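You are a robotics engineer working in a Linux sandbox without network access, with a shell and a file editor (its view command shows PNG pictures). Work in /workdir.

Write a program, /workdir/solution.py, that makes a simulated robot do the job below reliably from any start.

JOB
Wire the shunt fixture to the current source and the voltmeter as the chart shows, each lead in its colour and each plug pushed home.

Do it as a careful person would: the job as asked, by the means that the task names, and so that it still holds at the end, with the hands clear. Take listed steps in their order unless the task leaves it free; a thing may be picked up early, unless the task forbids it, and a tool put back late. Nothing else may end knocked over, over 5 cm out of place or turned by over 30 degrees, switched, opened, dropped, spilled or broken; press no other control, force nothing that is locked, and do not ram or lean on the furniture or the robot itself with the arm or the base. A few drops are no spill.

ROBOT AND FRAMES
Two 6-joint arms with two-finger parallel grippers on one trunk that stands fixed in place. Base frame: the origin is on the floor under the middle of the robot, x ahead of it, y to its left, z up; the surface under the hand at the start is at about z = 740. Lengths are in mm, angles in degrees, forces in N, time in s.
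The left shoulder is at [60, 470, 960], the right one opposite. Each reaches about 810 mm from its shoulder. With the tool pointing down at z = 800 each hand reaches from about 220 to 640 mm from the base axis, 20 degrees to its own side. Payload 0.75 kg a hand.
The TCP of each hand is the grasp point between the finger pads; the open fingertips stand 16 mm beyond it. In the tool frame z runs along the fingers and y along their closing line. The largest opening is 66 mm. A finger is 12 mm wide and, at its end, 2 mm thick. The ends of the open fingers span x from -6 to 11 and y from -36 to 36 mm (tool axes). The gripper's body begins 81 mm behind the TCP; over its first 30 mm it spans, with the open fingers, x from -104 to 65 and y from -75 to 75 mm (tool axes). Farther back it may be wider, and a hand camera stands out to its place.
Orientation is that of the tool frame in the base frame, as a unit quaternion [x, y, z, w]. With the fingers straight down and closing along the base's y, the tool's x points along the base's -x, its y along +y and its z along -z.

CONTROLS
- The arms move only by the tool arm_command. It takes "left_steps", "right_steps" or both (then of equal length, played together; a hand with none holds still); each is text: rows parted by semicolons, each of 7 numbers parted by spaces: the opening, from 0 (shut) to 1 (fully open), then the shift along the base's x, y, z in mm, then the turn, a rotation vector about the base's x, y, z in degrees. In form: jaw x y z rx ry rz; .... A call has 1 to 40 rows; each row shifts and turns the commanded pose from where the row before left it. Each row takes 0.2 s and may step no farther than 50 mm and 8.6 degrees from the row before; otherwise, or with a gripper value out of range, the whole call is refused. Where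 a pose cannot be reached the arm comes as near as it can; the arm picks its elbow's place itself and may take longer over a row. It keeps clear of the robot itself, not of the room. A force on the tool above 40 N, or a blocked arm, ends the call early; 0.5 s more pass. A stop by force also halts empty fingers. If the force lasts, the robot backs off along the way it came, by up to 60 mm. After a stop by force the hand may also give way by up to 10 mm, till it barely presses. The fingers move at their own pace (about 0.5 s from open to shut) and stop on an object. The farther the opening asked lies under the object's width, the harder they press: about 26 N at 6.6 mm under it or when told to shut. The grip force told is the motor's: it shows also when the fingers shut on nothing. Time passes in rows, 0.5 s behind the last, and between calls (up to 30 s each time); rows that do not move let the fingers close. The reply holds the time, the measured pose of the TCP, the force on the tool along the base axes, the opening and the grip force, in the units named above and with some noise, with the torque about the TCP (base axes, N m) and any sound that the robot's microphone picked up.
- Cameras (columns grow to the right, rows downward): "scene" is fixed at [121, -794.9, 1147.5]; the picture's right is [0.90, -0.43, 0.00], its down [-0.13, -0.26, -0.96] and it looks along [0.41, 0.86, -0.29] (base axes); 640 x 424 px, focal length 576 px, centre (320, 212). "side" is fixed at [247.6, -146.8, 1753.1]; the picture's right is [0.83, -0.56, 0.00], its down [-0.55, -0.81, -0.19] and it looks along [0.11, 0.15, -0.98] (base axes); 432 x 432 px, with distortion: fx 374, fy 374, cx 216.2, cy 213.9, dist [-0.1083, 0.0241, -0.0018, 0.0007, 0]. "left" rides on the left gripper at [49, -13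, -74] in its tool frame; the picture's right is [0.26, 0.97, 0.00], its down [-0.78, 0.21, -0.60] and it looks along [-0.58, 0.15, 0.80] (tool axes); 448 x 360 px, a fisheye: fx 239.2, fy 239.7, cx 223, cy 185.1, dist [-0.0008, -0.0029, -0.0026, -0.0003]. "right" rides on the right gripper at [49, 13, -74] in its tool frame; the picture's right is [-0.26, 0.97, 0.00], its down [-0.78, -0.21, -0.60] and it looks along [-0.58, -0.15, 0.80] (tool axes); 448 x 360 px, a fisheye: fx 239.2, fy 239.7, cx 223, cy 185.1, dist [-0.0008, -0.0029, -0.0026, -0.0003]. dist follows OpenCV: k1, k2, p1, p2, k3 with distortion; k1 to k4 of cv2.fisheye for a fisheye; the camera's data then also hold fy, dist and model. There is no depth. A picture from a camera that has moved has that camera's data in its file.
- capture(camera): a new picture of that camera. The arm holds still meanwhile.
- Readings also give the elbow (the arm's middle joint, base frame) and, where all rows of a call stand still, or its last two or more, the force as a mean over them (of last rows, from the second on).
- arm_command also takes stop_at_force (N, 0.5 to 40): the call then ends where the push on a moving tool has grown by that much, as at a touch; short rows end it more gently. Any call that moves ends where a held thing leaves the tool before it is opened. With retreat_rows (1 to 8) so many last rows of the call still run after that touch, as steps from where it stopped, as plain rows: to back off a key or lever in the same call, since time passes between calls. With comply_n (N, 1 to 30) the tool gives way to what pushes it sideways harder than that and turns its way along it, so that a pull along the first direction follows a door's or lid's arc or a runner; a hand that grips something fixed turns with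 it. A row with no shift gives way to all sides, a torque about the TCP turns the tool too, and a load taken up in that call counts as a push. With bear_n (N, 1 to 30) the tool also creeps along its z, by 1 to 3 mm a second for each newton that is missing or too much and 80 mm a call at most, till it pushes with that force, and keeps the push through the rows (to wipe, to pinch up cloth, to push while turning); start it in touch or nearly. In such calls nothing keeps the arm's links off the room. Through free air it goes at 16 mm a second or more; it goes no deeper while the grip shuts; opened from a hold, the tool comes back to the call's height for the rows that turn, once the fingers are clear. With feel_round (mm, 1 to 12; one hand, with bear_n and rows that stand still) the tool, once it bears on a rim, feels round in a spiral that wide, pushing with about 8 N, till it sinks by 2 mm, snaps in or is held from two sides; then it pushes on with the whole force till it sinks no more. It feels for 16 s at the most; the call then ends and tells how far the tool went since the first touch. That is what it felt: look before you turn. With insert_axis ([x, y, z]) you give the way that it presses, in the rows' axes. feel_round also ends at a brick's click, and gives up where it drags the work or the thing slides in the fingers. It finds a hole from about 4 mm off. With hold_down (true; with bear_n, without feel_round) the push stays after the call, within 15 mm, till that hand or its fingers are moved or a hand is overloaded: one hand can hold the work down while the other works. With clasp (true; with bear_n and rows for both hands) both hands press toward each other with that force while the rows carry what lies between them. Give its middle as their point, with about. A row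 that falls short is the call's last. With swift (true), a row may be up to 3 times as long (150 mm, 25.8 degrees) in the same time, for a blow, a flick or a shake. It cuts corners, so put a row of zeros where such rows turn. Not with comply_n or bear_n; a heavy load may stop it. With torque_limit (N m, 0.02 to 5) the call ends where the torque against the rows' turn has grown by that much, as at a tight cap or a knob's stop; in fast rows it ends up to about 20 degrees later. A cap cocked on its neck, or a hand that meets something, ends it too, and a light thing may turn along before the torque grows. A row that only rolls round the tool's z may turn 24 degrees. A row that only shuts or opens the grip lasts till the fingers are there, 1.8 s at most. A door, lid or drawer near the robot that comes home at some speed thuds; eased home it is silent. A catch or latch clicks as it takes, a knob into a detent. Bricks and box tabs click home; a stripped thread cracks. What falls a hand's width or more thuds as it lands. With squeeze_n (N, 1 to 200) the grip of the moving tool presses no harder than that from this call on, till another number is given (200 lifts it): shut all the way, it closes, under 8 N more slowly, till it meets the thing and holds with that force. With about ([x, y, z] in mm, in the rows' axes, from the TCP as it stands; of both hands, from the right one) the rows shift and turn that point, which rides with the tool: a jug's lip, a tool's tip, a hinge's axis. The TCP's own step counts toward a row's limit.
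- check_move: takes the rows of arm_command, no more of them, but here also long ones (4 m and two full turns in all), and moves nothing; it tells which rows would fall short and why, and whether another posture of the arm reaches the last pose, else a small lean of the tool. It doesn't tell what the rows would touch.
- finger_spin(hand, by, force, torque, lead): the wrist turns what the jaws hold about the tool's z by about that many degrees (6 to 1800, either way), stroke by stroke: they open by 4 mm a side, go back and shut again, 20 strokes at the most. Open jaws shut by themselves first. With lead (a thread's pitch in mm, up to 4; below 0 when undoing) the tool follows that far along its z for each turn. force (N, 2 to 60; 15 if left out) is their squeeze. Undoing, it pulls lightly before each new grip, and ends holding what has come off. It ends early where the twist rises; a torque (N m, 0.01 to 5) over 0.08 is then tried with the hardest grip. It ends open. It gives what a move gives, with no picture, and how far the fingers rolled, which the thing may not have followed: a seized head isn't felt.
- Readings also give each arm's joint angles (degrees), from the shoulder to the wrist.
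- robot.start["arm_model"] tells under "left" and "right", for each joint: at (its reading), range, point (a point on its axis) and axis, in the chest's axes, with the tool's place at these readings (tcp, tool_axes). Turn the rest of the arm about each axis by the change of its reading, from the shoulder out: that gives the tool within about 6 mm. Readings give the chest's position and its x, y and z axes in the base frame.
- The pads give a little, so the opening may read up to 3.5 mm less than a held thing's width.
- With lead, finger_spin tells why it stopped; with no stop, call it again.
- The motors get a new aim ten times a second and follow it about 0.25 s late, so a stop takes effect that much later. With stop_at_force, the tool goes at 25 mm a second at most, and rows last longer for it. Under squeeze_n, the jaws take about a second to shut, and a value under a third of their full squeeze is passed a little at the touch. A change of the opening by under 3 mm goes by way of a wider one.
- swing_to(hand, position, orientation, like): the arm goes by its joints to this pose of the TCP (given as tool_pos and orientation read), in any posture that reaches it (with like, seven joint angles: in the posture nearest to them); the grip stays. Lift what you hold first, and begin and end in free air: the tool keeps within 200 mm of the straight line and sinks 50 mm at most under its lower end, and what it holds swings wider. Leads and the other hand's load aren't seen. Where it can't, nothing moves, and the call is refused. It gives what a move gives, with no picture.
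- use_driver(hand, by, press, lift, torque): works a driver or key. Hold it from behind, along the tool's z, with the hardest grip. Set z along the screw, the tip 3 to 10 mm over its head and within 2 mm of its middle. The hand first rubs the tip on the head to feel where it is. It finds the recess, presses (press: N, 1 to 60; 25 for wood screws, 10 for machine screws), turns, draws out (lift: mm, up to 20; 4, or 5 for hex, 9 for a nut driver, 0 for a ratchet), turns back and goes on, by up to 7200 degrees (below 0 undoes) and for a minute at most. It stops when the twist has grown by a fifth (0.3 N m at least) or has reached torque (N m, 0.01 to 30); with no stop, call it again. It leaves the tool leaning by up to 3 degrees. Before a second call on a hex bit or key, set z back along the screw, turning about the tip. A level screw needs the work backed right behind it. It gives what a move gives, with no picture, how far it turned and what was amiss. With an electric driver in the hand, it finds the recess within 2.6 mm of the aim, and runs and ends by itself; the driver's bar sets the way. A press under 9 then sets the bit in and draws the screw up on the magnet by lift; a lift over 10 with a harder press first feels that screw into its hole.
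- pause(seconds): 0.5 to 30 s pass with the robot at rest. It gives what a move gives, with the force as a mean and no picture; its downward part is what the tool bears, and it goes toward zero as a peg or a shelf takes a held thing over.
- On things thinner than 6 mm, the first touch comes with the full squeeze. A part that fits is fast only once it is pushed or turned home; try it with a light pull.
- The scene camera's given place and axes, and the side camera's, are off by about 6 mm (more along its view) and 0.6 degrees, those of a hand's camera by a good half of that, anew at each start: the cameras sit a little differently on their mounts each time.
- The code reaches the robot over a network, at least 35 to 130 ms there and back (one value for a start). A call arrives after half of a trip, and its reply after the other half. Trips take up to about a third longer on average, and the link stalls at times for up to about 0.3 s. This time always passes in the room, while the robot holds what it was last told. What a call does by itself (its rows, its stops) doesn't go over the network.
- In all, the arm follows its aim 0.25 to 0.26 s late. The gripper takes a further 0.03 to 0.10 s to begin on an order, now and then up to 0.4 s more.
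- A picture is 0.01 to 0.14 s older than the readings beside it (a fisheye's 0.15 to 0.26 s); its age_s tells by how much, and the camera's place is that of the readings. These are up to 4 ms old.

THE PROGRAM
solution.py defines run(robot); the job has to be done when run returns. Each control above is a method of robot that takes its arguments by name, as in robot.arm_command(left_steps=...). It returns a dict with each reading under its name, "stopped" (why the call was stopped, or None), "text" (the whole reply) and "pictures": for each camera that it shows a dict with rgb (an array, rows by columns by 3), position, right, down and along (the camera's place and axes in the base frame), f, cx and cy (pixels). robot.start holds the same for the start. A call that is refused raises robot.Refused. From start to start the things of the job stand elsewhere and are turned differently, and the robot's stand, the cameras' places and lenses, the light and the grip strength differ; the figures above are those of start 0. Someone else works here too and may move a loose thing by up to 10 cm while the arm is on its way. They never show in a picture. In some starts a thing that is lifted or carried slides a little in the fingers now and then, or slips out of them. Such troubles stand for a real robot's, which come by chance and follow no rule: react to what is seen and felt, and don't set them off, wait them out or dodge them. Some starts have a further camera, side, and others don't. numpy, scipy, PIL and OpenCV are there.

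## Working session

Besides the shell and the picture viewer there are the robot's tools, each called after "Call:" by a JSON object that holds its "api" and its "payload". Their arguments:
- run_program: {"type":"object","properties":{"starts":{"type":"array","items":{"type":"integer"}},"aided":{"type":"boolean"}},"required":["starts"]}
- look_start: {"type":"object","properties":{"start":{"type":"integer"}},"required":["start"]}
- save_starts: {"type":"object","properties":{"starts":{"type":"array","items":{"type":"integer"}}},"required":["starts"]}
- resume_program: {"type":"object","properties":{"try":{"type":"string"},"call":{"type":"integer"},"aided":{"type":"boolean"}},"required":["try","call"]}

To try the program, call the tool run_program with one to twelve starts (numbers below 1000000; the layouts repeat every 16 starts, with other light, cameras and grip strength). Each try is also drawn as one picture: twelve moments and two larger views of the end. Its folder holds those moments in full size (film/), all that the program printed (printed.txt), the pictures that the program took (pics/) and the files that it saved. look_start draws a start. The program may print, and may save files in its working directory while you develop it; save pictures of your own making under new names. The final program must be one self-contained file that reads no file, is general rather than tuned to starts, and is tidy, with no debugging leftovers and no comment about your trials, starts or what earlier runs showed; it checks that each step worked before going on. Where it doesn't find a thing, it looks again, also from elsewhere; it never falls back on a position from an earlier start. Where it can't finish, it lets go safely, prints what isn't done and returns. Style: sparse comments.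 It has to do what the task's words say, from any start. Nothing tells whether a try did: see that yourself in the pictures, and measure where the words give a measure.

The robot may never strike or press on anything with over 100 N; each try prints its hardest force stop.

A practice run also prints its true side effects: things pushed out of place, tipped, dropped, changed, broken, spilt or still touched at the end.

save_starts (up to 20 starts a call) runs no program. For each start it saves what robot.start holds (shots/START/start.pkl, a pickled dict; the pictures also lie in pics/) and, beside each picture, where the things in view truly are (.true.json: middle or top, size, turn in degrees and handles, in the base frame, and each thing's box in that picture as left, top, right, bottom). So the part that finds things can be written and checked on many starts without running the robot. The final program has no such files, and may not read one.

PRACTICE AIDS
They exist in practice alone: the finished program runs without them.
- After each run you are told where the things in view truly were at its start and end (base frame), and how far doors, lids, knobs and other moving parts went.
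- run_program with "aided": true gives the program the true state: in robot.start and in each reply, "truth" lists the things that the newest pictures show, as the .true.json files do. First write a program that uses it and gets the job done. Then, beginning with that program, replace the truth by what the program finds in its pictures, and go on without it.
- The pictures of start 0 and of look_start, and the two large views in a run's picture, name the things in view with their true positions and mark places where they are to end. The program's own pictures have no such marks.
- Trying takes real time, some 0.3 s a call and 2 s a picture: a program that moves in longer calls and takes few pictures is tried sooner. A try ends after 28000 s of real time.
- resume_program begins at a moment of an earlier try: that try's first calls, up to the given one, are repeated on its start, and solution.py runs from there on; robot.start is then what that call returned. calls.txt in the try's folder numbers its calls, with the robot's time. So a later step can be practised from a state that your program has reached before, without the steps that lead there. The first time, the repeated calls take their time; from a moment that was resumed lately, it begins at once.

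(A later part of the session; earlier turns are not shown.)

```bash
cd /workdir && cat src/c_plug.py
```

```text
TINT = {'red': (1, -.5, -.5), 'blue': (-.5, -.5, 1), 'yellow': (.5, .5, -1), 'black': (-1, -.5, -.3)}


def plug_solids(centre, axis, tail=0.):
    """Body and neck of a plug, with its pin and so much cable."""
    across = unit(np.cross(axis, [.01, .02, 1]))
    ring = heading(np.arange(0, 360, 30.)) @ np.array([across, np.cross(axis, across), axis])
    parts = ((-BODY, BODY, RADIUS), (-NECK, -BODY, NECK_RADII[0]), (-NECK - tail, TIP, CABLE_RADIUS))
    return [np.vstack([centre + s * axis + radius * ring for s in (a, b)]) for a, b, radius in parts]


def plug_pose(x):
    return x[..., :3], heading(x[..., 3], x[..., 4])


class PlugFinder:
    """Fits the outline of a plug, x = (middle of the body, yaw, pitch), to a picture."""

    def __init__(self, camera, colour, hidden=False):
        self.camera = camera
        self.tint = blur((np.sqrt(camera.rgb) if colour == 'black' else camera.rgb) @ np.float32(TINT[colour]), .7)
        self.grey = blur(camera.rgb.mean(2), .7)
        self.clear = np.where(hidden, 0, camera.clear).astype(np.float32)

    def outline(self, x):
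        """Visible outline points as rows: along, radius, angle from the camera, outward along, outward across, on pin."""
        centre, axis = plug_pose(x)
        eye = self.camera.p - centre
        along = eye @ axis
        distance = np.linalg.norm(eye - along * axis)
        sides = ([(s, RADIUS, 0) for s in np.linspace(1 - BODY, BODY - 1, 11)]
                 + [(s, np.interp(-s, (BODY, NECK), NECK_RADII), 0) for s in np.linspace(1 - NECK, -BODY - 2, 5)]
                 + [(-NECK - s, CABLE_RADIUS, 0) for s in (2, 3.5, 5)]
                 + [(TIP - s, PIN_RADIUS, 1) for s in np.linspace(2.5, 11, 5)])
        rows = [(s, r, k * np.arccos(min(r / distance, 1)), 0, 1, pin) for s, r, pin in sides for k in (-1, 1)]
        for s, r, pin, angles in ((BODY, RADIUS, 0, np.linspace(-1.2, 1.2, 9)), (TIP - .5, .9, 1, (-.7, 0, .7)),
                                  (-BODY, RADIUS, 0, (-1.35, -1.2, -1.05, -.9, .9, 1.05, 1.2, 1.35)),
                                  (-NECK, NECK_RADII[1], 0, (-1.15, 1.15))):
            rows += [(s, r, a + np.pi * ((along - s) * s > 0), np.sign(s) * np.cos(a), abs(np.sin(a)) / 2, pin)
                     for a in angles]
        rows = np.array(rows)
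        points = self.surface(x, rows)[0]
        sight = points[:, None] - centre + unit(self.camera.p - points)[:, None] * np.arange(.5, 40, .5)[:, None]
        s = sight @ axis
        radius = np.interp(s, [-45, -44, -NECK - .1, -NECK, -BODY - .1, -BODY, BODY, BODY + .1, TIP - 2, TIP - 1],
                           [-1, CABLE_RADIUS, CABLE_RADIUS, *NECK_RADII[::-1], RADIUS, RADIUS, PIN_RADIUS, PIN_RADIUS, -1])
        return rows[(np.linalg.norm(sight - s[..., None] * axis, axis=-1) > radius - .1).all(1)]

    def surface(self, x, rows):
        """Points, tangents and outward directions of the outline rows."""
        centre, axis = plug_pose(x)
        eye = self.camera.p - centre
        facing = unit(eye - (eye * axis).sum(-1, keepdims=True) * axis)
        centre, axis, facing, across = (v[..., None, :] for v in (centre, axis, facing, np.cross(axis, facing)))
        s, r, angle, out_along, out_across = (rows[:, i, None] for i in range(5))
        cos, sin = np.cos(angle), np.sin(angle)
        return (centre + s * axis + r * (cos * facing + sin * across),
                np.where(out_along == 0, axis, cos * across - sin * facing), out_along * axis + out_across * sin * across)

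    def pixels(self, x, rows):
        points, tangents, outward = self.surface(x, rows)
        uv = self.camera.project(points)
        normal = unit(self.camera.project(points + .1 * tangents) - uv)[..., ::-1] * [1, -1]
        return uv, normal * np.sign(((self.camera.project(points + .1 * outward) - uv) * normal).sum(-1, keepdims=True))

    def edge(self, uv, normal, on_pin, half):
        inner, outer = uv - half * normal, uv + half * normal
        step = np.where(on_pin > 0, np.abs(sample(self.grey, inner) - sample(self.grey, outer)),
                        sample(self.tint, inner) - sample(self.tint, outer))
        return step * (sample(self.clear, uv) > .99)

    def search(self, x, changes):
        rows = self.outline(x)
        normal = self.pixels(x, rows)[1]
        uv = self.camera.project(self.surface(x + changes, rows)[0])
        return x + changes[np.tanh(self.edge(uv, normal, rows[:, 5], 1.5) / .15).mean(1).argmax()]

    def lying(self, x):
        changes = lattice(np.arange(-9, 9.1, 1.5), np.arange(-3, 3.1), [0], np.arange(-8, 8.1, 4), [0])
        changes[:, :3] = changes[:, :3] @ turn([0, 0, -x[3]])
        x, quality = self.refine(self.search(x, changes), x, (8, 8, 1, 15, 3))
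        x[3] = (x[3] + 180) % 360 - 180
        return x, quality

    def refine(self, x, expected, spread):
        """The fitted pose, and the share of its visible outline that lies on an edge."""
        prior = np.diag(np.array(spread, float) ** -2)
        for reach in (3, 2, 1.5):
            rows = self.outline(x)
            uv, normal = self.pixels(x, rows)
            steps, every = np.arange(-reach, reach + .01, .1), np.arange(len(rows))
            edge = self.edge(uv[:, None] + steps[:, None] * normal[:, None], normal[:, None], rows[:, 5:], .8)
            near = (edge * np.exp(-.5 * (steps / reach) ** 2)).argmax(1)
            peak = np.where(np.abs(np.arange(len(steps)) - near[:, None]) <= 4, edge, -1).argmax(1)
            strength = np.clip(edge[every, peak] / .06, 0, 1) * (peak > 0) * (peak < len(steps) - 1)
            found = uv + steps[peak][:, None] * normal
            for _ in range(3):
                trials = x + np.vstack([np.zeros(5), .01 * np.eye(5)])
                misfit = ((self.camera.project(self.surface(trials, rows)[0]) - found) * normal).sum(-1)
                slope, misfit = (misfit[1:] - misfit[0]) / .01, misfit[0]
                weighted = slope * (strength * (1 - .4 * rows[:, 5])) ** 2 / (.36 + misfit ** 2)
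                x = x - np.linalg.solve(weighted @ slope.T + prior, weighted @ misfit + prior @ (x - expected))
        visible, good = sample(self.clear, uv) > .99, strength * (np.abs(misfit) < 1)
        part = np.where(rows[:, 3] != 0, 0, np.where(rows[:, 1] == RADIUS, 1, 2))
        worst = min(good[part == k].sum() / max((visible & (part == k)).sum(), 6) for k in range(3))
        return x, (worst + good.sum() / max(visible.sum(), .6 * len(rows))) / 2


class TableMap:
    """What a picture shows on the table, seen from above with 1 mm to a cell."""

    def __init__(self, camera, middle, half):
        self.camera = camera
        self.corner = np.r_[np.subtract(middle[:2], half), TABLE + RADIUS]
        shape = 2 * half[0] + 1, 2 * half[1] + 1
        self.points = self.corner + lattice(range(shape[0]), range(shape[1]), [0]).reshape(*shape, 3)
        rgb, self.seen = camera.unwarp(self.points)
        self.seen &= np.linalg.norm(self.points - camera.p, axis=-1) < 400
        grey = rgb.mean(2)
        plain = self.seen & (np.ptp(rgb, axis=2) < .25 * grey)
        plain &= grey > .6 * (np.percentile(grey[plain], 70) if plain.any() else 0)
        weight = cv2.resize(plain.astype(np.float32), None, fx=.25, fy=.25, interpolation=cv2.INTER_AREA)[..., None]
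        small = cv2.resize(rgb * plain[..., None], None, fx=.25, fy=.25, interpolation=cv2.INTER_AREA)
        table = ((blur(small, 5) + .001 * small.sum((0, 1)) / (weight.sum() + 1e-6))
                 / (blur(weight, 5)[..., None] + .001))
        ratio = rgb / (cv2.resize(table, shape[::-1]) + .01)
        red, green, blue = (ratio / (ratio.max(2, keepdims=True) + .05)).transpose(2, 0, 1)
        tints = {'red': red - np.maximum(green, blue) - .18, 'blue': np.minimum(blue - red, 1.5 * (blue - green)) - .26,
                 'yellow': np.minimum(green - blue, 1.5 * (green - .62 * red)) - .15, 'black': .68 - ratio[..., 0]}
        self.paint = {colour: np.clip(tint / .16, 0, 1) * self.seen for colour, tint in tints.items()}
        self.paint['black'] *= np.clip((.95 - ratio.max(2)) / .2, 0, 1)
        self.taken = np.max(list(self.paint.values()), axis=0)

    def covering(self, colour):
        """The cells that show a lead of another colour."""
        return np.max([paint for other, paint in self.paint.items() if other != colour], axis=0) - self.paint[colour] > .6

    def plugs(self, colour, hints=()):
        """Plugs of a colour that lie on the table, as (x, quality), the surest first."""
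        covering, cells = self.covering(colour), lattice(*[np.arange(-42., 43, 2)] * 2).reshape(43, 43, 2)
        paint, maybe = (cv2.resize(image.astype(np.float32), None, fx=.5, fy=.5, interpolation=cv2.INTER_AREA)
                        for image in (self.paint[colour], covering))
        maybe = np.maximum(paint, np.minimum(.6 * maybe, 3 * blur(paint, 2)))
        yaws, scores = np.arange(-180, 180, 7.5), []
        for yaw in yaws:
            s, r = cells @ heading(yaw)[:2], np.abs(cells @ heading(yaw + 90)[:2])
            inside = ((np.abs(s) < 14) & (r < 4.6), .8), ((s > -34) & (s < -16) & (r < 2), .2)
            outside = (((np.abs(s) < 16) & (r > 9) & (r < 13), -.5), ((s > 21) & (s < 30) & (r < 6), -.25),
                       ((s > -38) & (s < -24) & (r > 5) & (r < 9), -.25))
            scores.append(sum(cv2.filter2D(image, -1, sum(w * part / part.sum() for part, w in parts).astype(np.float32))
                              for image, parts in ((maybe, inside), (paint, outside))))
        best, score, guesses = np.argmax(scores, axis=0), np.max(scores, axis=0), list(hints)
        while score.max() > .45 and len(guesses) < 7:
            cell = np.unravel_index(score.argmax(), score.shape)
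            guesses.append(np.r_[self.corner + [2 * cell[0] + .5, 2 * cell[1] + .5, 0], yaws[best[cell]], 0])
            s, r = self.around(guesses[-1])[:, :2 * len(score):2, :2 * score.shape[1]:2]
            score[(np.abs(s) < 22) & (np.abs(r) < 6)] = 0
        hidden, (u, v) = np.zeros_like(self.camera.clear), self.camera.project(self.points[covering]).round().astype(int).T
        hidden[v, u] = True
        finder, found = PlugFinder(self.camera, colour, grow(hidden, 1)), []
        for x in guesses:
            fits = [finder.lying(x + [0, 0, 0, flip, 0]) for flip in (0, 180)]
            x, quality = max(((x, quality * self.likeness(x, colour, covering)) for x, quality in fits), key=lambda fit: fit[1])
            if quality > .35:
                found.append((x, quality))
        return distinct(found)

    def around(self, x):
        """Each cell's place along and across a plug."""
        return ((self.points - x[:3]) @ turn(UP * x[3])).transpose(2, 0, 1)[:2]

    def likeness(self, x, colour, covering):
        s, r = self.around(x)
        body, ahead = (np.abs(s) < 14) & (np.abs(r) < 5), (s > 21) & (s < 34) & (np.abs(r) < 6)
        if not body.any() or not ahead.any():
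            return 0.
        paint = self.paint[colour]
        return (paint[body].sum() / (1 - .7 * covering[body]).sum()
                * (1 - .6 * np.where(self.seen, paint, .4)[ahead].mean()))

    def trace(self, x, colour):
        """Poses along a plug's neck and cable, 5 mm apart, each heading toward the plug."""
        paint = blur(np.maximum(self.paint[colour], .4 * (self.covering(colour) | ~self.seen)).astype(np.float32), 1)
        paths = np.array([[np.r_[x[:3] - 21 * heading(x[3]) + aside * heading(x[3] + 90), x[3] + bend, 0]]
                          for aside, bend in lattice(np.arange(-3, 3.1), [-8, 0, 8])])
        score, bends = sample(paint, (paths[:, 0, :3] - self.corner)[:, 1::-1]), np.arange(-12, 13, 4.)
        for _ in range(20):
            paths, bend = np.repeat(paths, len(bends), 0), np.tile(bends, len(paths))
            step = paths[:, -1] + np.outer(bend, [0, 0, 0, 1, 0])
            step[:, :3] -= 5 * heading(step[:, 3])
            score = np.repeat(score, len(bends)) + sample(paint, (step[:, :3] - self.corner)[:, 1::-1]) - (bend / 25) ** 2
            keep = np.argsort(-score)[:500]
            paths, score = np.concatenate([paths, step[:, None]], 1)[keep], score[keep]
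        return paths[0]

    def crossed(self, x, colour, radius, start, end):
        """How much of another cable runs across this stretch of a plug or cable: about 1 for each."""
        s, r = self.around(x)
        band = (s > start) & (s < end)
        beside = min(self.taken[band & (np.abs(side * r - radius - 4) < 2)].sum() for side in (1, -1)) / 20
        return max(beside, self.covering(colour)[band & (np.abs(r) < radius + 1)].sum() / (10 * radius + 10))

    def clearance(self, x, colour, radius):
        """How crowded a grasp is, and how far to the left and right the fingertips come down most freely."""
        s, r = self.around(x)
        cost, sides = self.crossed(x, colour, radius, -7, 9), []
        for side in (1, -1):
            band = (np.abs(s - 1) < 8) & (side * r > radius + 1.5)
            crowd, room = min((self.taken[band & (side * r < room + 4.5)].sum() / 150 + .025 * (radius + 5.5 - room), room)
                              for room in radius + np.array([1.5, 2.8, 4.2, 5.5]))
            cost += crowd
            sides.append(room)
        return cost, *sides


def distinct(plugs):
    kept = []
    for x, quality in sorted(plugs, key=lambda plug: -plug[1]):
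        offsets = [(x[:3] - other[:3]) @ turn([0, 0, other[3]]) for other, _ in kept]
        if not any(abs(along) < 25 and abs(across) < 8 for along, across, _ in offsets):
            kept.append((x, quality))
    return kept
```

```bash
cd /workdir && cat src/d_arm.py src/z_dev.py
```

```text
class Setback(Exception):
    """A step did not work; the job goes on from a fresh look."""


class Chain:
    """Kinematics of an arm's six moving joints."""
    USED = [0, 1, 3, 4, 5, 6]

    def __init__(self, start, side):
        model = start['arm_model'][side]
        chest, axes = np.array(start['chest position']), np.array(start['chest axes'])
        self.zero, self.range = (np.array(model[k], float)[self.USED] for k in ('at', 'range'))
        self.points = chest + np.array(model['point'])[self.USED] @ axes
        self.axes = unit(np.array(model['axis'])[self.USED] @ axes)
        self.tcp = chest + np.array(model['tcp']) @ axes
        self.tool = Rotation.from_matrix((np.array(model['tool_axes']) @ axes).T).as_matrix()

    def forward(self, q):
        """Position, axes and Jacobian (per degree) of the tool."""
        R, t, points, axes = np.eye(3), np.zeros(3), [], []
        for point, axis, step in zip(self.points, self.axes, turn(self.axes * (q - self.zero)[:, None])):
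            points.append(R @ point + t)
            axes.append(R @ axis)
            R, t = R @ step, t + R @ (point - step @ point)
        p, axes = R @ self.tcp + t, np.array(axes)
        return p, R @ self.tool, np.hstack([np.radians(np.cross(axes, p - points)), axes]).T

    def inverse(self, p, R, q):
        for _ in range(40):
            at, axes, jacobian = self.forward(q)
            step = np.linalg.solve(jacobian, np.r_[p - at, turn_of(R @ axes.T)])
            q = q + step * min(1, 15 / (np.abs(step).max() + 1e-9))
            if np.abs(step).max() < 1e-3:
                break
        return q

    def slack(self, p, R):
        """How far the arm is from being stretched straight, with the tool there."""
        shoulder, elbow, wrist = self.points[[1, 2, 4]]
        length = np.linalg.norm(elbow - shoulder) + np.linalg.norm(wrist - elbow)
        return length - np.linalg.norm(p + R @ self.tool.T @ (wrist - self.tcp) - shoulder, axis=-1)

    def reaches(self, p, R, slack):
        if self.slack(p, R) < slack:
            return False
        q = self.inverse(p, R, self.zero)
        return np.linalg.norm(self.forward(q)[0] - p) < 1 and np.all(np.abs(q - self.range.mean(1)) < np.ptp(self.range, axis=1) / 2 - 8)


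class Arm:
    """An arm whose true joint angles are its readings q plus offset; aim is what it was last told."""
    PLAY = np.array([.16, .94, .45, .12, .18, .1])
    STIFFNESS = np.array([1.25, 5, 3, 1, 2.2, .17])

    def __init__(self, robot, side):
        self.robot, self.side, self.sign = robot, side, 1 if side == 'left' else -1
        self.chain = Chain(robot.start, side)
        self.offset, self.opening = np.zeros(6), OPEN
        self.read(robot.start)
        self.aim = self.q
        camera, (p, R) = Camera(robot.start['pictures'][side]), self.pose
        self.mount = camera.at(R.T @ (camera.p - p), R.T @ camera.R)

    def read(self, reply):
        p, quaternion, angles, self.gap = (reply[f'{self.side}_{name}'] for name in
                                           ('tool_pos', 'orientation', 'joint angles', 'finger_gap'))
        self.q = self.chain.inverse(p, Rotation.from_quat(quaternion).as_matrix(), np.array(angles)[Chain.USED])
        self.force = np.array(reply.get(self.side + '_mean force', reply[self.side + '_wrist_force']))  #D

    @property
    def pose(self):
        return self.chain.forward(self.q + self.offset)[:2]

    def joints(self, p, R):
        return self.chain.inverse(p, R, self.q + self.offset) - self.offset

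    def command(self, aim, ease=(.25, .12, .05, 0)):
        """Go straight to a new aim, slowing down by the shares in ease; tell what was heard."""
        (a, A, _), (b, B, _) = self.chain.forward(self.aim), self.chain.forward(aim)
        shift, twist = b - a, turn_of(B @ A.T)
        count = int(max(np.linalg.norm(shift) / 30, np.linalg.norm(twist) / 8)) + 1
        shares = np.r_[np.ones(count), ease] / (count + sum(ease))
        text = '; '.join(' '.join(f'{value:.4f}' for value in (self.opening / OPEN, *share * shift, *share * twist))
                         for share in shares)
        try:
            reply = self.robot.arm_command(**{self.side + '_steps': text})
        except self.robot.Refused as refusal:
            raise Setback(f'a move of the {self.side} arm was refused: {refusal}') from None
        self.read(reply)
        self.aim = aim
        if reply['stopped']:
            self.aim = self.q
            raise Setback(f"the {self.side} arm was stopped: {reply['stopped']}")
        return reply.get('heard') or ''

    def step(self, p, R):
        """One straight move, aimed beyond its goal by the joints' play."""
        before, (at, axes), goal = self.q, self.pose, self.joints(p, R)
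        way = np.linalg.solve(self.chain.forward(goal)[2], np.r_[p - at, turn_of(R @ axes.T)])
        lag, play = self.aim - before, np.sign(way) * self.PLAY
        self.command(goal + lag + np.clip(np.abs(way) / .12, 0, 1) * (play - lag))
        lag = np.clip(self.aim - self.q, -self.PLAY, self.PLAY)
        self.aim = self.q + np.where(np.abs(self.q - before) > .2, play, lag)

    def move(self, p, R, within=8.):
        for _ in range(4):
            self.step(p, R)
            at, axes = self.pose
            if np.linalg.norm(at - p) < within and np.linalg.norm(turn_of(R @ axes.T)) < within + .7:
                return
        if np.linalg.norm(at - p) > within + 8:
            raise Setback(f'the {self.side} arm did not get where it was sent')

    def grip(self, opening):
        self.opening = opening
        self.command(self.aim, ease=(0, 0))

    def camera_at(self, q):
        p, R, _ = self.chain.forward(q + self.offset)
        return self.mount.at(p + R @ self.mount.p, R @ self.mount.R)

    def look(self):
        picture = Camera(self.robot.capture(camera=self.side)['pictures'][self.side])
        self.mount.rgb = picture.rgb
        fingers = finger_solids(self.gap, 1) + finger_solids(self.gap, -1)
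        camera = self.camera_at(self.q)
        camera.clear = self.mount.without(fingers).clear
        return camera


def calibrate(arms, boxes, sightings):
    """Solve for the joints' offsets and the boxes' places from (arm, q, box, camera in the box's frame)."""
    spread, middle = np.tile([1.2, .5, .9, 2.6, 1.8, 3.6], 2), UP * 50

    def misfit(x):
        for arm, offset in zip(arms, x[:12].reshape(2, 6)):
            arm.offset = offset
        for box, place in zip(boxes, x[12:].reshape(-1, 3)):
            box.origin, box.yaw = np.r_[place[:2], TABLE], place[2]
        rows = [x[:12] / spread / 2]
        for arm, q, box, seen in sightings:
            camera = box.relative(arm.camera_at(q))
            R, noise = camera.R @ seen.R.T, np.linalg.norm(seen.p - middle) / 400
            rows += [(camera.p + R @ (middle - seen.p) - middle) / noise, turn_of(R) / (.7 * noise)]
        return np.concatenate(rows)

    guess = np.concatenate([arm.offset for arm in arms] + [[*box.origin[:2], box.yaw] for box in boxes])
    return np.abs(misfit(least_squares(misfit, guess, loss='soft_l1').x)[12:]).reshape(-1, 6).max(1)




import pickle as _pickle, time as _time, traceback as _tb
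np.set_printoptions(precision=2, suppress=True, linewidth=250, legacy='1.25')
_OUT = None
_LOG = []
_TRUE = {}


def say(*a):
    print(len(_LOG) - 1, *a, file=_OUT, flush=True)


def heard():
    return [l for l in _LOG[-1][2]['text'].split('\n') if not l.startswith(('left', 'right', 'chest', 't:'))]


def truth(name):
    i = [n for n, v in (('current source', 'EARTH MINUS PLUS'), ('shunt fixture', 'A B C D'), ('bench voltmeter', 'VOLTS COM AMPS')) if name in v.split()][0]
    if i not in _TRUE: return ''
    b = _TRUE[i]; R = turn(UP * (b['yaw'] + 90)); y = {'MINUS': 0, 'PLUS': -38, 'A': 57, 'B': 19, 'C': -19, 'D': -57, 'VOLTS': 38, 'COM': 0}[name]
    S = np.r_[b['centre'][:2], 776.1] + R @ [-55, y, 0]
    col = [c for c in CHART if name in CHART[c]][0]
    P = [t for t in _LOG[-1][2].get('truth') or [] if t['name'] == col + ' banana plug']
    if not P: return 'T none'
    t = min(P, key=lambda t: np.linalg.norm(t['centre'] - S))
    return 'T %s yaw %.0f tilt %s box %s' % (((t['centre'] - S) @ R).round(1), (t['yaw'] - b['yaw'] + 90) % 180 - 90, t['tilt'], b['centre'][:2])


def compare(found, wanted):
    seen = {}
    for e in _LOG[-12:]:
        for c in CHART:
            P = [t for t in e[2].get('truth') or [] if t['name'] == c + ' banana plug' and t['centre'][2] < 770]
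            for t in P:
                seen.setdefault(c, [])
                seen[c] = [u for u in seen[c] if np.linalg.norm(np.subtract(u['centre'], t['centre'])) > 8] + [t]
    out = []
    for c in CHART:
        if not wanted[c]: continue
        T = list(seen.get(c, []))
        for i, (x, q) in enumerate(found[c]):
            m = [t for t in T if np.linalg.norm(t['centre'][:2] - x[:2]) < 13]
            if m: T.remove(m[0])
            out.append('%s%s(%.0f,%.0f,%.0f q%.2f%s)' % (c[:3], '' if i < len(wanted[c]) else '-extra', x[0], x[1], x[3], q, '' if m or not seen else ' FALSE'))
        out += ['%s MISSED%s yaw %s tilt %s' % (c, t['centre'], t['yaw'], t['tilt']) for t in T]
    return ' '.join(out)


class _Logged:
    def __init__(self, robot):
        self._r, self.start, self.Refused = robot, robot.start, robot.Refused
        self._note('start', {}, robot.start)

    def _note(self, name, kw, o):
        o = dict(o); o['pictures'] = {k: dict(p, rgb=cv2.imencode('.png', np.ascontiguousarray(p['rgb']))[1]) for k, p in (o.get('pictures') or {}).items()}
        _LOG.append((name, kw, o))
        for t in o.get('truth') or []: _TRUE[t['name']] = t

    def __getattr__(self, name):
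        def call(**kw):
            o = getattr(self._r, name)(**kw); self._note(name, kw, o); return o
        return call


_run = run


def run(robot):
    global _OUT
    _OUT = open('out.txt', 'w'); t0, c0 = _time.time(), _time.process_time()
    try:
        _run(_Logged(robot))
    except Exception:
        say(_tb.format_exc()); print(_tb.format_exc()[-600:])
    finally:
        say('real', _time.time() - t0, 'cpu', _time.process_time() - c0, 'pictures', sum(e[0] == 'capture' for e in _LOG))
        _pickle.dump(_LOG, open('log.pkl', 'wb'))
```

```bash
cd /workdir && cat src/e_job.py
```

```text
LEAN = tool_axes(18)
GRASP = np.array([4., 0, -11.8, 0, 0])
HAND = np.vstack(finger_solids(26, 1) + finger_solids(26, -1)
                 + [lattice(np.linspace(-104, 65, 6), np.linspace(-75, 75, 6), [-81])])
LYING, CARRIED = TABLE + RADIUS, TABLE + 58
# Stages of a push: the depth that the pin is aimed at, and the force that is added.
PUSH = ((4, 1), (8, 4.5), (12, 7.5), (14, 9.5), (14, 11), (14, 12.5), (14, 14), (14, 16))


def hand_pose(centre, yaw, roll, held):
    """The tool's pose that puts a plug level at centre; held is the plug's x as seen from the upright hand."""
    R = turn(UP * yaw) @ turn([roll, 0, 0]) @ turn([0, held[4], 0]) @ turn(UP * -held[3])
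    return centre - R @ held[:3], R @ LEAN


def table_grasp(roll, along=GRASP[0], across=0., opening=22.):
    """The grasp of a lying plug that just sets the lower fingertip on the table."""
    lower = opening / 2 + 2.4 - np.sign(roll) * across
    return np.array([along, across, GRASP[2] - lower * abs(np.sin(np.radians(roll))), 0, 0])


class Bench:
    def __init__(self, robot):
        self.arms = [Arm(robot, side) for side in ('left', 'right')]
        self.boxes = instruments()
        self.box_of = {name: box for box in self.boxes for name in box.sockets}
        self.colour_of = {name: colour for colour, names in CHART.items() for name in names}
        self.wired, self.failures, self.maps = set(), [], []
        self.arm, self.held, self.outline = None, None, 0.

    # Getting about

    def use(self, arm):
        """Park the other arm."""
        if self.arm is not arm:
            if self.arm:
                self.park(self.arm)
            self.arm = arm

    @staticmethod
    def rise(arm, height):
        p, R = arm.pose
        if p[2] < height - 5:
            arm.move(np.r_[p[:2], height], R)

    def park(self, arm):
        self.rise(arm, TABLE + 80)
        arm.opening = OPEN
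        arm.move(np.array([300, 280 * arm.sign, TABLE + 210]), tool_axes())

    def view(self, arm, p, R):
        self.use(arm)
        self.rise(arm, TABLE + 70)
        arm.opening = OPEN
        arm.move(np.array(p, float), R)
        return arm.look()

    def overview(self, x, y):
        arm = self.arm if abs(y) < 70 else self.arms[int(y < 0)]
        return self.view(arm, [x, y, TABLE + 187], tool_axes(20))

    def fits(self, arm, p, R, slack=14):
        if not arm.chain.reaches(p, R, slack):
            return False
        for box in self.boxes:
            x, y, z = ((p + HAND @ R.T - box.origin) @ box.axes).T
            if np.any((x > -2) & (x < BOX_DEPTH) & (np.abs(y) < box.width / 2 + 2) & (z < box.top + 4)):
                return False
        return True

    def roll_for(self, arm, centre, yaw, held, limit):
        """The least roll that brings a plug there within the arm's reach, or None."""
        for slack in (24, 14):
            for roll in sorted(np.arange(-limit, limit + 1, 2.), key=abs):
                if self.fits(arm, *hand_pose(centre, yaw, roll, held), slack):
                    if slack == 14 or abs(roll) <= limit / 2:
                        return roll
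                    break

    def roll_on_table(self, arm, plug):
        return self.roll_for(arm, np.r_[plug[:2], LYING], plug[3], GRASP, 12)

    def roll_at_socket(self, arm, name, held=GRASP):
        return self.roll_for(arm, self.home(name), self.box_of[name].yaw, held, 22)

    def home(self, name):
        box = self.box_of[name]
        return box.socket(name) - SEATED * box.axes[:, 0]

    # Finding the instruments and the leads

    def prepare(self):
        """Calibrate each hand's camera on its fingers, then the arms on the instruments' fronts."""
        for arm in self.arms:
            self.park(arm)
        for arm in self.arms:
            nominal = arm.mount
            for x, y, pitch in ((290, 60, -30), (300, 150, -22), (330, 0, -35), (290, 60, -15)):
                self.view(arm, [x, y * arm.sign, TABLE + 90], tool_axes(pitch))
                nominal.rgb = arm.mount.rgb
                arm.mount, quality = fit_mount(nominal, arm.gap)
                say('mount', arm.side, arm.mount.p - nominal.p, turn_of(arm.mount.R @ nominal.R.T), quality)  #D
                if quality > .85:
                    break
        sightings, missing = [], list(self.boxes)
        for y in (-150, 0, 150, 75, -75, 225, -225):
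            camera = self.overview(320, y)
            seen, match, box = max(((*box.search(camera, (-7, 0, 7), (-6, 0, 6)), box) for box in missing),
                                   key=lambda fit: fit[1])
            say('find', box.title, y, match)  #D
            box.place(camera, seen)
            if match > .8 and all(np.linalg.norm(box.origin - other.origin) > 100 for _, _, other, _ in sightings):
                sightings.append((self.arm, self.arm.q, box, seen))
                missing.remove(box)
            if not missing:
                break
        else:
            raise Setback('an instrument was not found')
        ordered = sorted(self.boxes, key=lambda box: box.origin[1])
        for arm in self.arms:
            for box in ordered[::-arm.sign][:2]:
                for back, across, height, yaw, roll in ((95, 35, 70, -10, 0), (120, -25, 85, 10, -10)):
                    p = box.origin + box.axes @ [-back, across * arm.sign, height]
                    R = tool_axes(28, box.yaw + yaw * arm.sign, roll * arm.sign)
                    if not self.fits(arm, p, R):
                        continue
                    camera = self.view(arm, p, R)
                    seen, match = box.align(box.relative(camera), 15, 6)
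                    if match < .85:
                        seen, match = box.search(camera, box.yaw + np.array([-7, 0, 7]), (-6, 0, 6))
                    say('sighting', box.title, match, seen.p - box.relative(camera).p)  #D
                    if match > .85:
                        sightings.append((arm, arm.q, box, box.align(seen, 30, 10, blurs=[.7])[0]))
                        misfit = calibrate(self.arms, self.boxes, sightings)
        say('calibrated', misfit, [arm.offset for arm in self.arms], [(box.origin, box.yaw) for box in self.boxes])  #D

    def wired_plugs(self):
        return [solid for name in self.wired for solid in plug_solids(self.home(name), self.box_of[name].axes[:, 0], 12)]

    def sight(self, box, camera):
        """Bring a box's place up to date; give the camera's pose in its frame, or None if it isn't made out."""
        masked = camera.without(self.wired_plugs())
        expected = box.relative(masked)
        seen, match = box.align(expected, 3, .8, slide=8)
        first = match  #D
        if match < .8:
            seen, match = max((seen, match), box.search(masked, box.yaw + np.arange(-21, 22, 7), [0]),
                              key=lambda fit: fit[1])
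        before = box.origin, box.yaw
        box.place(camera, seen)
        say('sight', box.title, round(first, 2), round(match, 2), box.origin - before[0], round(box.yaw - before[1], 1))  #D
        if match > .72 and np.linalg.norm(box.origin - before[0]) < (130 if match > .8 else 15):
            return camera.at(seen.p, seen.R)
        box.origin, box.yaw = before

    def tabletop(self, camera):
        return camera.without([box.solid() for box in self.boxes] + self.wired_plugs())

    def survey(self):
        """Top views of the table from before each instrument and then, as long as more are asked for, from elsewhere."""
        cameras = []
        for box in sorted(self.boxes, key=lambda box: -self.arm.sign * box.origin[1]):
            for x, aside in ((320, 0), (285, 25), (320, -50)):
                cameras.append(self.overview(x, box.origin[1] + aside))
                if self.sight(box, cameras[-1]):
                    break
        yield cameras
        for places in ((270, 110), (270, -110)), ((330, -260), (330, 260)):
            yield [self.overview(*place) for place in places]

    def loose_plugs(self):
        """The plugs still on the table, each with its socket."""
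        wanted = {colour: [name for name in names if name not in self.wired] for colour, names in CHART.items()}
        found, self.maps = {colour: [] for colour in CHART}, []
        for cameras in self.survey():
            for camera in cameras:
                self.maps.append(TableMap(self.tabletop(camera), (380, 0), (160, 350)))
                for colour in CHART:
                    if wanted[colour]:
                        found[colour] = distinct(found[colour] + self.maps[-1].plugs(colour))
            if all(sum(quality > .5 for _, quality in found[colour]) >= len(wanted[colour]) for colour in CHART):
                break
        say('loose', compare(found, wanted))  #D
        pairs = []
        for colour, names in wanted.items():
            plugs = sorted((x for x, _ in found[colour][:len(names)]), key=lambda x: x[1])
            if len(plugs) == 1:
                names = [min(names, key=lambda name: abs(self.home(name)[1] - plugs[0][1]))]
            pairs += zip(plugs, sorted(names, key=lambda name: self.home(name)[1]))
        return pairs

    # Planning

    def choose(self, pairs):
        """The next plug, its socket, the arm that picks it up and the arm that plugs it in."""
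        options = []
        for plug, name in pairs:
            picks = {arm: self.roll_on_table(arm, plug) for arm in self.arms}
            sets = {arm: self.roll_at_socket(arm, name) for arm in self.arms}
            shaded = sum(np.clip(1.5 - abs(y) / 30, 0, 1) * np.clip((x + 90) / 60, 0, 1) for x, y, _ in
                         (other[:3] - self.home(name) for other, _ in pairs if other is not plug))
            travel = self.home(name)[1] - plug[1]
            crossing = any(0 < (other[1] - plug[1]) / travel < 1 for other, socket in pairs
                           if self.colour_of[socket] == self.colour_of[name])
            for picker, setter in itertools.product(self.arms, repeat=2):
                if picks[picker] is not None and sets[setter] is not None:
                    effort = 2 * (picker is not setter) + abs(picks[picker]) / 12 + abs(sets[setter]) / 40
                    order = 2 * shaded + crossing + 1.5 * self.failures.count(name) - plug[0] / 100
                    options.append((effort, order, plug, name, picker, setter))
        best = {}
        for option in sorted(options, key=lambda option: option[0]):
            best.setdefault(option[3], option)
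        if not best:
            raise Setback('no plug is in sight and within reach')
        say('options', [(o[3], round(o[0], 1), round(o[1], 1), o[4].side[0] + o[5].side[0]) for o in best.values()], 'OUT' * (len(best) < len(pairs)))  #D
        return min(best.values(), key=lambda option: option[1] - .7 * option[0])[2:]

    def free_spot(self, plug, picker, setter):
        """A free place on the table that both arms reach, for a plug that lay or is held at plug."""
        table = self.maps[0]
        seen = np.sum([other.seen for other in self.maps], axis=0)
        taken = (np.sum([other.taken for other in self.maps], axis=0) + .3 * (seen == 0)) / np.maximum(seen, 1)
        s, r = table.around(plug)
        taken[(np.abs(s) < 35) & (np.abs(r) < 10)] = 0
        taken, spots = blur(taken.astype(np.float32), 4), []
        front = min(box.origin[0] for box in self.boxes) - (75 if self.wired else 50)
        for x, y, yaw in lattice(np.arange(330, front, 8.), np.arange(-210, 211, 6.), [-15, 0, 15]):
            centre = np.array([x, y, LYING])
            give, take = (arm.chain.slack(*hand_pose(centre, yaw, roll * arm.sign, GRASP))
                          for arm, roll in ((picker, -8), (setter, 0)))
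            if give > 16 and take > 16:
                cells = centre - table.corner + lattice(np.arange(-24, 31, 6.), np.arange(-18, 19, 6.), [0]) @ turn(UP * -yaw)
                crowd = sample(taken, cells[:, 1::-1]).mean()
                spots.append((8 * crowd - min(take, 50) / 50 - x / 200 + abs(yaw) / 100 + abs(y - plug[1]) / 400, x, y, yaw))
        for _, x, y, yaw in sorted(spots):
            spot = np.array([x, y, LYING, yaw, 0])
            if all(self.roll_on_table(arm, spot) is not None for arm in (picker, setter)):
                return spot
        raise Setback('there is no place to lay the plug')

    # Handling a plug

    def hover(self, arm, plug, colour):
        """Look closely at a lying plug from above it; give its pose, the roll to take it with and the top view."""
        self.use(arm)
        self.rise(arm, TABLE + 70)
        arm.opening = 40
        for _ in range(3):
            roll = self.roll_on_table(arm, plug)
            if roll is None:
                raise Setback(f'the {colour} plug is out of reach')
            arm.move(*hand_pose(np.r_[plug[:2], LYING + 52], plug[3], roll, GRASP))
            table = TableMap(self.tabletop(arm.look()), plug[:2].round(), (90, 90))
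            near = [(np.linalg.norm(x[:2] - plug[:2]), x, quality) for x, quality in table.plugs(colour) if quality > .45]
            say('hover', plug, roll, [np.r_[x, q].round(2).tolist() for _, x, q in near])  #D
            if not near:
                raise Setback(f'the {colour} plug is not where it was')
            distance, found, _ = min(near, key=lambda fit: fit[0])
            settled = distance < 14 and heading(found[3]) @ heading(plug[3]) > .95
            plug = found
            if settled:
                return plug, roll, table
        raise Setback(f'the {colour} plug does not lie still')

    @staticmethod
    def clearance(table, plug):
        """Where along the plug, and how far to each side of it, the fingertips come down most freely."""
        s, r = table.around(plug)
        options = []
        for along in (GRASP[0], 0., 8., -4.):
            band, cost, sides = np.abs(s + along - 1.2) < 8, .012 * abs(along - GRASP[0]), []
            for side in (1, -1):
                def crowd(room):
                    return table.taken[band & (side * r > 7.5) & (side * r < room + 4.5)].sum() / 100 - .03 * room
                sides.append(min((7.2, 8.5, 10., 11.5), key=crowd))
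                cost += crowd(sides[-1])
            options.append((cost, along, *sides))
        say('clearance', np.round(min(options), 2))  #D
        return min(options)[1:]

    def grasp(self, arm, p, R, colour):
        """Come down on a plug from just above and take it."""
        back = -np.cross(R[:, 1], unit(np.cross(UP, R[:, 1])))
        arm.move(p + 16 * back * np.sign(back[2]), R, within=1)
        for _ in range(2):
            arm.step(p - 1.2 * UP, R)
            say('down', arm.pose[0] - p, arm.gap)  #D
            if arm.pose[0][2] < p[2] + .7:
                break
        if arm.pose[0][2] > p[2] + 3.5:
            raise Setback(f'something lies in the way of the {colour} plug')
        arm.grip(0)
        say('grip', arm.pose[0] - p, arm.gap)  #D
        if not 9 < arm.gap < 13:
            raise Setback(f'the fingers did not close on the {colour} plug alone')

    def pick(self, arm, plug, colour):
        plug, roll, table = self.hover(arm, plug, colour)
        along, left, right = self.clearance(table, plug)
        held = table_grasp(roll, along, (right - left) / 2, left + right)
        p, R = hand_pose(np.r_[plug[:2], LYING], plug[3], roll, held)
        arm.opening = left + right
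        self.grasp(arm, p, R, colour)
        self.held = held * [1, 0, 1, 1, 1]
        s, r = table.around(plug)
        if table.taken[(s > 4 - along) & (s < TIP + 2) & (np.abs(r) > 8) & (np.abs(r) < 12)].sum() > 25:
            say('slide out')  #D
            arm.move(p - (TIP + along) * heading(plug[3]) + UP, R)
        self.rise(arm, CARRIED - self.held[2])

    def inspect(self, camera, colour, fresh):
        """Bring the plug's place between the fingers up to date."""
        arm = self.arm
        if not 9 < arm.gap < 13:
            raise Setback(f'the {colour} plug slipped out')
        finder = PlugFinder(camera.at(LEAN @ arm.mount.p, LEAN @ arm.mount.R), colour)
        expected = self.held * [1, 0, 1, 0, 1]
        if not fresh:
            held, quality = finder.refine(self.held, expected, (1.5, .5, .7, 1.5, 2))
            fresh = quality < .75 * self.outline
            say('held', held, round(quality, 2))  #D
        if fresh:
            changes = lattice(np.arange(-8, 8.1), [-.7, 0, .7], np.arange(-3, 3.1), [0], np.arange(-15, 15.1, 3))
            held, quality = finder.refine(finder.search(expected, changes), expected, (4, .5, 1.5, 1.5, 6))
            self.outline = quality
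            say('held fresh', held, round(quality, 2))  #D
        if quality < .3:
            raise Setback(f'the {colour} plug cannot be made out in the hand')
        self.held = held

    def plug_in_hand(self):
        p, R = self.arm.pose
        centre, axis = plug_pose(self.held)
        return p + R @ LEAN.T @ centre, R @ LEAN.T @ axis

    def pin_from(self, mouth, box):
        centre, axis = self.plug_in_hand()
        return (centre + TIP * axis - mouth) @ box.axes

    def let_go(self, opening):
        """Open the fingers and draw them up past the plug."""
        arm, self.held = self.arm, None
        arm.grip(opening)
        p, R = arm.pose
        back = np.cross(R[:, 1], unit(np.cross(UP, R[:, 1])))
        arm.move(p + 20 * back * np.sign(back[2]), R)
        self.rise(arm, TABLE + 75)

    def lay(self, spot):
        arm = self.arm
        roll = self.roll_on_table(arm, spot) or 0.
        held = np.r_[self.held[:2], table_grasp(roll, opening=14)[2], 0, 0]
        p, R = hand_pose(np.r_[spot[:2], LYING], spot[3], roll, held)
        arm.move(p + (CARRIED - LYING) * UP, R)
        arm.move(p + 12 * UP, R)
        arm.step(p, R)
        say('lay', spot, roll, arm.pose[0] - p, arm.gap)  #D
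        self.let_go(19)

    def approach(self, name):
        """Bring the pin just before its socket, by sight; give the socket's mouth and the roll."""
        arm, box, colour = self.arm, self.box_of[name], self.colour_of[name]
        mouth, roll = box.socket(name), None
        for count, (distance, height) in enumerate([(85, 15), (28, 0), (12, 0), (4, 0)]):
            if count < 2:
                roll = self.roll_at_socket(arm, name, self.held)
            if roll is None or abs(self.held[4]) > 14:
                raise Setback(f'the {colour} plug cannot be brought to {name} in this grasp')
            p, R = hand_pose(mouth - (TIP + distance) * box.axes[:, 0] + height * UP, box.yaw, roll, self.held)
            if count == 0:
                arm.move(np.r_[p[:2], max(p[2], arm.pose[0][2])], R)
            else:
                arm.step(p, R)
            camera = arm.look()
            self.inspect(camera, colour, fresh=count == 0)
            camera = camera.without(plug_solids(*self.plug_in_hand(), tail=40) + self.wired_plugs(), 3)
            expected = box.relative(camera.nudged(np.r_[box.socket(name) - mouth, 0, 0, 0]))
            seen, match = box.align(expected, 3, .7, slide=3 * (count == 0))
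            if match > .72:
                mouth = camera.p + camera.R @ seen.R.T @ ([0, box.sockets[name], SOCKET_HEIGHT] - seen.p)
            elif count < 2 and match < .55:
                raise Setback(f'socket {name} is not where it was')
            say('approach', distance, 'roll', roll, 'match %.2f' % match, 'miss', self.pin_from(mouth, box), 'mouth', mouth - box.socket(name), truth(name))  #D
        if np.hypot(*self.pin_from(mouth, box)[1:]) < 2.5:
            return mouth, roll
        return None

    def push(self, name, mouth, roll, stages):
        """Press the plug along the socket's axis, giving the soft joints the lead that the force takes up.

        Tell whether the pin went in.
        """
        arm, box = self.arm, self.box_of[name]
        inward = box.axes[:, 0]
        for depth, force in stages:
            goal = arm.joints(*hand_pose(mouth + (depth - TIP) * inward, box.yaw, roll, self.held))
            jacobian = arm.chain.forward(goal)[2]
            play = np.clip(np.linalg.solve(jacobian, np.r_[inward, 0, 0, 0]) / .02, -1, 1) * arm.PLAY
            give = np.degrees(jacobian[:3].T @ inward) / 1000 / arm.STIFFNESS
            sound = arm.command(goal + play + give * force)
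            reached = self.pin_from(mouth, box)[0]
            say('push', depth, force, self.pin_from(mouth, box), truth(name), sound)  #D
            if 'snap' in sound or reached > 18 or (depth > 4 and reached < 2):
                break
        arm.command(arm.q)
        return reached > 2

    def plug_in(self, name):
        arm, box = self.arm, self.box_of[name]
        for _ in range(3):
            aimed = self.approach(name)
            if aimed and self.push(name, *aimed, PUSH):
                break
            say('REDO')  #D
            p, R = arm.pose
            arm.move(p - 30 * box.axes[:, 0], R)
        else:
            raise Setback(f'the pin does not enter socket {name}')
        self.wired.add(name)
        self.let_go(22)
        self.secure(name)

    def check(self, arm, name):
        """How far a plug stands out of its socket, or None if it is not to be seen there."""
        box = self.box_of[name]
        for aside in (0, 14, -14):
            centre = self.home(name) + box.axes @ [-12 - abs(aside), aside, 48]
            roll = self.roll_for(arm, centre, box.yaw, GRASP, 22)
            seen = roll is not None and self.sight(box, self.view(arm, *hand_pose(centre, box.yaw, roll, GRASP)))
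            if seen:
                finder = PlugFinder(seen, self.colour_of[name])
                home = np.array([-SEATED, box.sockets[name], SOCKET_HEIGHT, 0, 0])
                x = finder.search(home, lattice(np.arange(-12, 2.1, .5), [-.5, 0, .5], [0], [0], [0]))
                x, quality = finder.refine(x, home, (10, .5, .3, 2, 2))
                say('check', name, x - home, round(quality, 2), truth(name))  #D
                if quality > .4:
                    return home[0] - x[0]
        return None

    def secure(self, name):
        """Make sure that a socket holds its plug and that it is home; tell whether that was so at once."""
        box = self.box_of[name]
        arms = [arm for arm in self.arms if self.roll_at_socket(arm, name) is not None]
        arm = self.arm if self.arm in arms or not arms else arms[0]
        for attempt in range(3):
            out = self.check(arm, name)
            if out is None:
                self.wired.discard(name)
                raise Setback(f'there is no {self.colour_of[name]} plug in socket {name}')
            if out < 1.5:
                return attempt == 0
            say('RESEAT', name)  #D
            roll = self.roll_at_socket(arm, name) or 0.
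            arm.opening = 24
            self.grasp(arm, *hand_pose(self.home(name) - out * box.axes[:, 0], box.yaw, roll, GRASP), self.colour_of[name])
            self.held = GRASP
            self.push(name, box.socket(name), roll, PUSH[2:])
            self.let_go(22)
        raise Setback(f'the plug in socket {name} does not go home')

    def recover(self):
        """Lay down what is in the hand and lift the hand."""
        arm = self.arm
        if self.held is not None and 9 < arm.gap < 13:
            centre, axis = self.plug_in_hand()
            p, R = arm.pose
            back = max(centre[0] + 90 - min(box.origin[0] for box in self.boxes), 0)
            arm.move(p - [back, 0, 0], R)
            self.rise(arm, CARRIED - self.held[2])
            self.lay(self.free_spot(np.r_[centre, 0, 0], arm, arm))
        elif arm.opening < 40:
            self.let_go(max(arm.opening, 19))

    def wire_next(self):
        plug, name, picker, setter = self.choose(self.loose_plugs())
        say('=====', name, plug, picker.side, setter.side)  #D
        self.failures.append(name)
        colour = self.colour_of[name]
        if picker is not setter:
            spot = self.free_spot(plug, picker, setter)
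            self.pick(picker, plug, colour)
            self.lay(spot)
            plug = spot
        self.pick(setter, plug, colour)
        self.plug_in(name)

    def work(self):
        self.prepare()
        for _ in range(18):
            try:
                if len(self.wired) < len(self.colour_of):
                    self.wire_next()
                elif all([self.secure(name) for name in sorted(self.wired, key=lambda name: self.home(name)[1])]):
                    say('DONE')  #D
                    break
            except Setback as setback:
                print('Trying again:', setback)
                say('SETBACK', setback)  #D
                self.recover()
        for arm in self.arms:
            self.park(arm)


def run(robot):
    Bench(robot).work()
```

```bash
cd /workdir && cat t34.py mk_ds.py rp.py t35.py; cat shm.py st.py
```

```text
from rp import *
from multiprocessing import Pool
cv2.setNumThreads(1)
DS=[d for f in sys.argv[1:] for d in pickle.load(open(f,'rb')) if not d['kind'].startswith('check') and len(d['wired'])<8]
seen=set();D2=[]
for d in DS:   # drop repeats of the same state
    key=(d['run'],d['kind'],tuple(np.round(d['cam']['p']/25)),tuple(sorted((t['name'],*np.round(np.array(t['centre'])/6)) for t in d['T'])))
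    if key not in seen and (d['kind']=='hover' or len(d['wired'])>=2): seen.add(key);D2.append(d)
def one(d):
    B,c=restore(d);out=[]
    tm=TableMap(B.tabletop(c),*((d['plug'][:2].round(),(90,90)) if d['kind']=='hover' else ((380,0),(160,350))))
    for col in CHART:
        if all(n in d['wired'] for n in CHART[col]): continue
        T=[t for t in d['T'] if t['name'].startswith(col) and t['centre'][2]<768]
        for x,q in tm.plugs(col):
            m=[t for t in T if np.linalg.norm(t['centre'][:2]-x[:2])<15 and abs((t['yaw']-x[3])%180-90)<25]
            if m: T.remove(m[0])
            out.append(('TP' if m else 'FP',d['kind'],col,q,d['run'],d['i'],x[[0,1,3]].round()))
        for t in T:
            cell=(np.array(t['centre'][:2])-tm.corner[:2]).astype(int)
            if np.all(cell>20) and np.all(cell<np.array(tm.seen.shape)-20) and tm.seen[cell[0]-15:cell[0]+15,cell[1]-15:cell[1]+15].mean()>.9:
                out.append(('MISS',d['kind'],col,0,d['run'],d['i'],np.r_[t['centre'],t['yaw']]))
    return out
t0=time.time();R=sum(Pool(2).map(one,D2,4),[]);print(len(D2),time.time()-t0)
for kind in('survey','hover'):
    for k in('TP','FP','MISS'):
        q=np.array([r[3] for r in R if r[:2]==(k,kind)]);print(kind,k,len(q),np.histogram(q,[0,.3,.4,.5,.6,.7,1.01])[0])
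print([(r[4][9:],r[5],r[2][:3],round(r[3],2),r[6].tolist()) for r in sorted(R,key=lambda r:-r[3]) if r[0]=='FP'][:14])
print([(r[1][0],r[4][9:],r[5],r[2][:3],r[6].tolist()) for r in R if r[0]=='MISS'][:30])
from rp import *
import os
DS=[]
for run in sys.argv[2:]:
    L,B,out=setup(run)
    lines=[l.split() for l in out.splitlines() if l[:1].isdigit()]
    kind={}
    for w in lines:
        i=int(w[0])
        if w[1]=='hover': kind[i]='hover'
        elif w[1]=='check': kind[i]='check '+w[2]
        elif w[1]=='sight': kind.setdefault(i,'survey')
    sights={}
    for m in re.finditer(r'^(\d+) sight (\D+) (\S+) (\S+) \[(.*?)\] (\S+)',out,re.M): sights[int(m[1])]=m
    for i in sorted(kind):
        c=cam(L,B,i);B.wired=wired_at(out,i)
        if i in sights and float(sights[i][4])>.8:
            m=sights[i];b=[b for b in B.boxes if b.title==m[2]][0];b.origin=b.origin+np.array(m[5].split(),float);b.yaw+=float(m[6])
        T=[t for t in L[i][2].get('truth') or [] if 'banana' in t['name']]
        c.rgb=cv2.imencode('.png',(c.rgb*255).round().astype(np.uint8))[1];c.clear=np.packbits(c.clear)
        hv=re.search(r'^%d hover \[(.*?)\]'%i,out,re.M)
        DS.append(dict(run=run,i=i,kind=kind[i],cam=c.__dict__,T=T,wired=set(B.wired),boxes=[(b.origin,b.yaw) for b in B.boxes],plug=np.array(hv[1].split(),float) if hv else None))
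pickle.dump(DS,open(sys.argv[1],'wb'));print(len(DS))
"""replay a logged run through the current code up to a call (the code must make the same calls)"""
from lg import *
import re
def setup(run):
    L=load(run); out=open(f'/workdir/runs/{run}/out.txt').read()
    global say
    B=Bench(NS(start=L[0][2]))
    for arm in B.arms:
        m=re.findall(r'mount %s \[(.*?)\] \[(.*?)\]'%arm.side,out)[-1]
        arm.mount=arm.mount.nudged(np.array((m[0]+' '+m[1]).split(),float))
    l=[l for l in out.splitlines() if ' calibrated ' in l][0]
    arr=[np.array([float(v) for v in a.split(',')]) for a in re.findall(r'array\(\[(.*?)\]\)',l)]
    yaws=[float(v) for v in re.findall(r'\]\), (-?[\d.e-]+)\)',l)]
    for arm,o in zip(B.arms,arr[:2]): arm.offset=o
    for b,o,y in zip(B.boxes,arr[2:],yaws): b.origin,b.yaw=o,y
    return L,B,out
def cam(L,B,i):
    side=L[i][1]['camera'];arm=B.arms[side=='right']
    k=i-1
    while side+'_steps' not in L[k][1]: k-=1
    arm.read(L[k][2]);arm.robot=NS(capture=lambda camera:L[i][2]);B.arm=arm
    return arm.look()
def wired_at(out,i):
    return {m[2] for m in re.finditer(r'^(\d+) check (\w+)',out,re.M) if int(m[1])<=i}
_B=None
def restore(d):
    global _B
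    if _B is None: _B=Bench(NS(start=load('009_start0')[0][2]))
    c=Camera.__new__(Camera);c.__dict__=dict(d['cam']);c.rgb=cv2.imdecode(c.rgb,1).astype(np.float32)/255;c.clear=np.unpackbits(c.clear).reshape(c.rgb.shape[:2])>0
    for b,(o,y) in zip(_B.boxes,d['boxes']): b.origin,b.yaw=o,y
    _B.wired=d['wired']
    return _B,c
from lg import *
L=pickle.load(open('runs/010_start7/log.pkl','rb'))
last=None
for i in range(205,300):
    n,kw,o=L[i];T=[(t['centre']) for t in o.get('truth') or [] if t['name']=='yellow banana plug' and t['centre'][1]>-100]
    if T and T!=last: print(i,n,T,o.get('heard'),o.get('right_tool_pos'),o.get('right_wrist_force'));last=T
from lg import *
# shm.py RUN cols scale start:idx ...
ims=[];lab=[];C={}
for a in sys.argv[4:]:
    s,i=a.split(':');i=int(i)
    if s not in C: C={s:pickle.load(open(f'/workdir/runs/{sys.argv[1]}_start{s}/log.pkl','rb'))}
    L=C[s]
    while not L[i][2]['pictures'] or i==0: i+=1
    ims.append(cv2.imdecode(list(L[i][2]['pictures'].values())[0]['rgb'],1)[::-1,::-1,::-1].copy());lab.append(f'{s}:{i}')
mont(ims,int(sys.argv[2]),'v/a.png',float(sys.argv[3]),lab)
import re,sys,glob
for f in sorted(glob.glob(f'runs/{sys.argv[1]}_start*/out.txt'),key=lambda f:int(re.findall(r'start(\d+)',f)[0])):
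    L=open(f).read().splitlines();print(f.split('/')[1]);cur=None
    for l in L:
        w=l.split()
        if len(w)<2: continue
        if w[1]=='=====': name=w[2];arms=w[-2][0]+w[-1][0]
        if w[1]=='approach':
            m=re.search(r'roll (\S+) match (\S+) miss \[(.*?)\]',l);v=[float(a) for a in m[3].split()]
            if w[2]=='85': cur=dict(i=w[0],match=[],miss=[],push=[],box=[])
            cur['roll']=m[1];cur['match'].append(float(m[2]));cur['miss'].append('%.1f,%.1f'%tuple(v[1:]))
        if w[1]=='push' and cur:
            m=re.search(r'push (\S+) (\S+) \[(.*?)\]',l);v=[float(a) for a in m[3].split()]
            cur['push'].append('%.1f%s'%(v[0],'!'*('snap' in l)))
            b=re.search(r'box \[(.*?),',l)
            if b: cur['box'].append(float(b[1]))
        if w[1] in('check','REDO','SETBACK') and cur:
            c=re.search(r'\[ *(\S+).*?\] (\S+)',l) if w[1]=='check' else None
            print(' ',cur['i'],name,arms,'r'+cur['roll'][:-2],'m%.2f'%min(cur['match']),' '.join(cur['miss'][2:]),'|',' '.join(cur['push']),'| box %+.0f'%(cur['box'][-1]-cur['box'][0]) if cur['box'] else '', 'chk %s q%s'%(c[1],c[2]) if c else w[1]);cur=None
```

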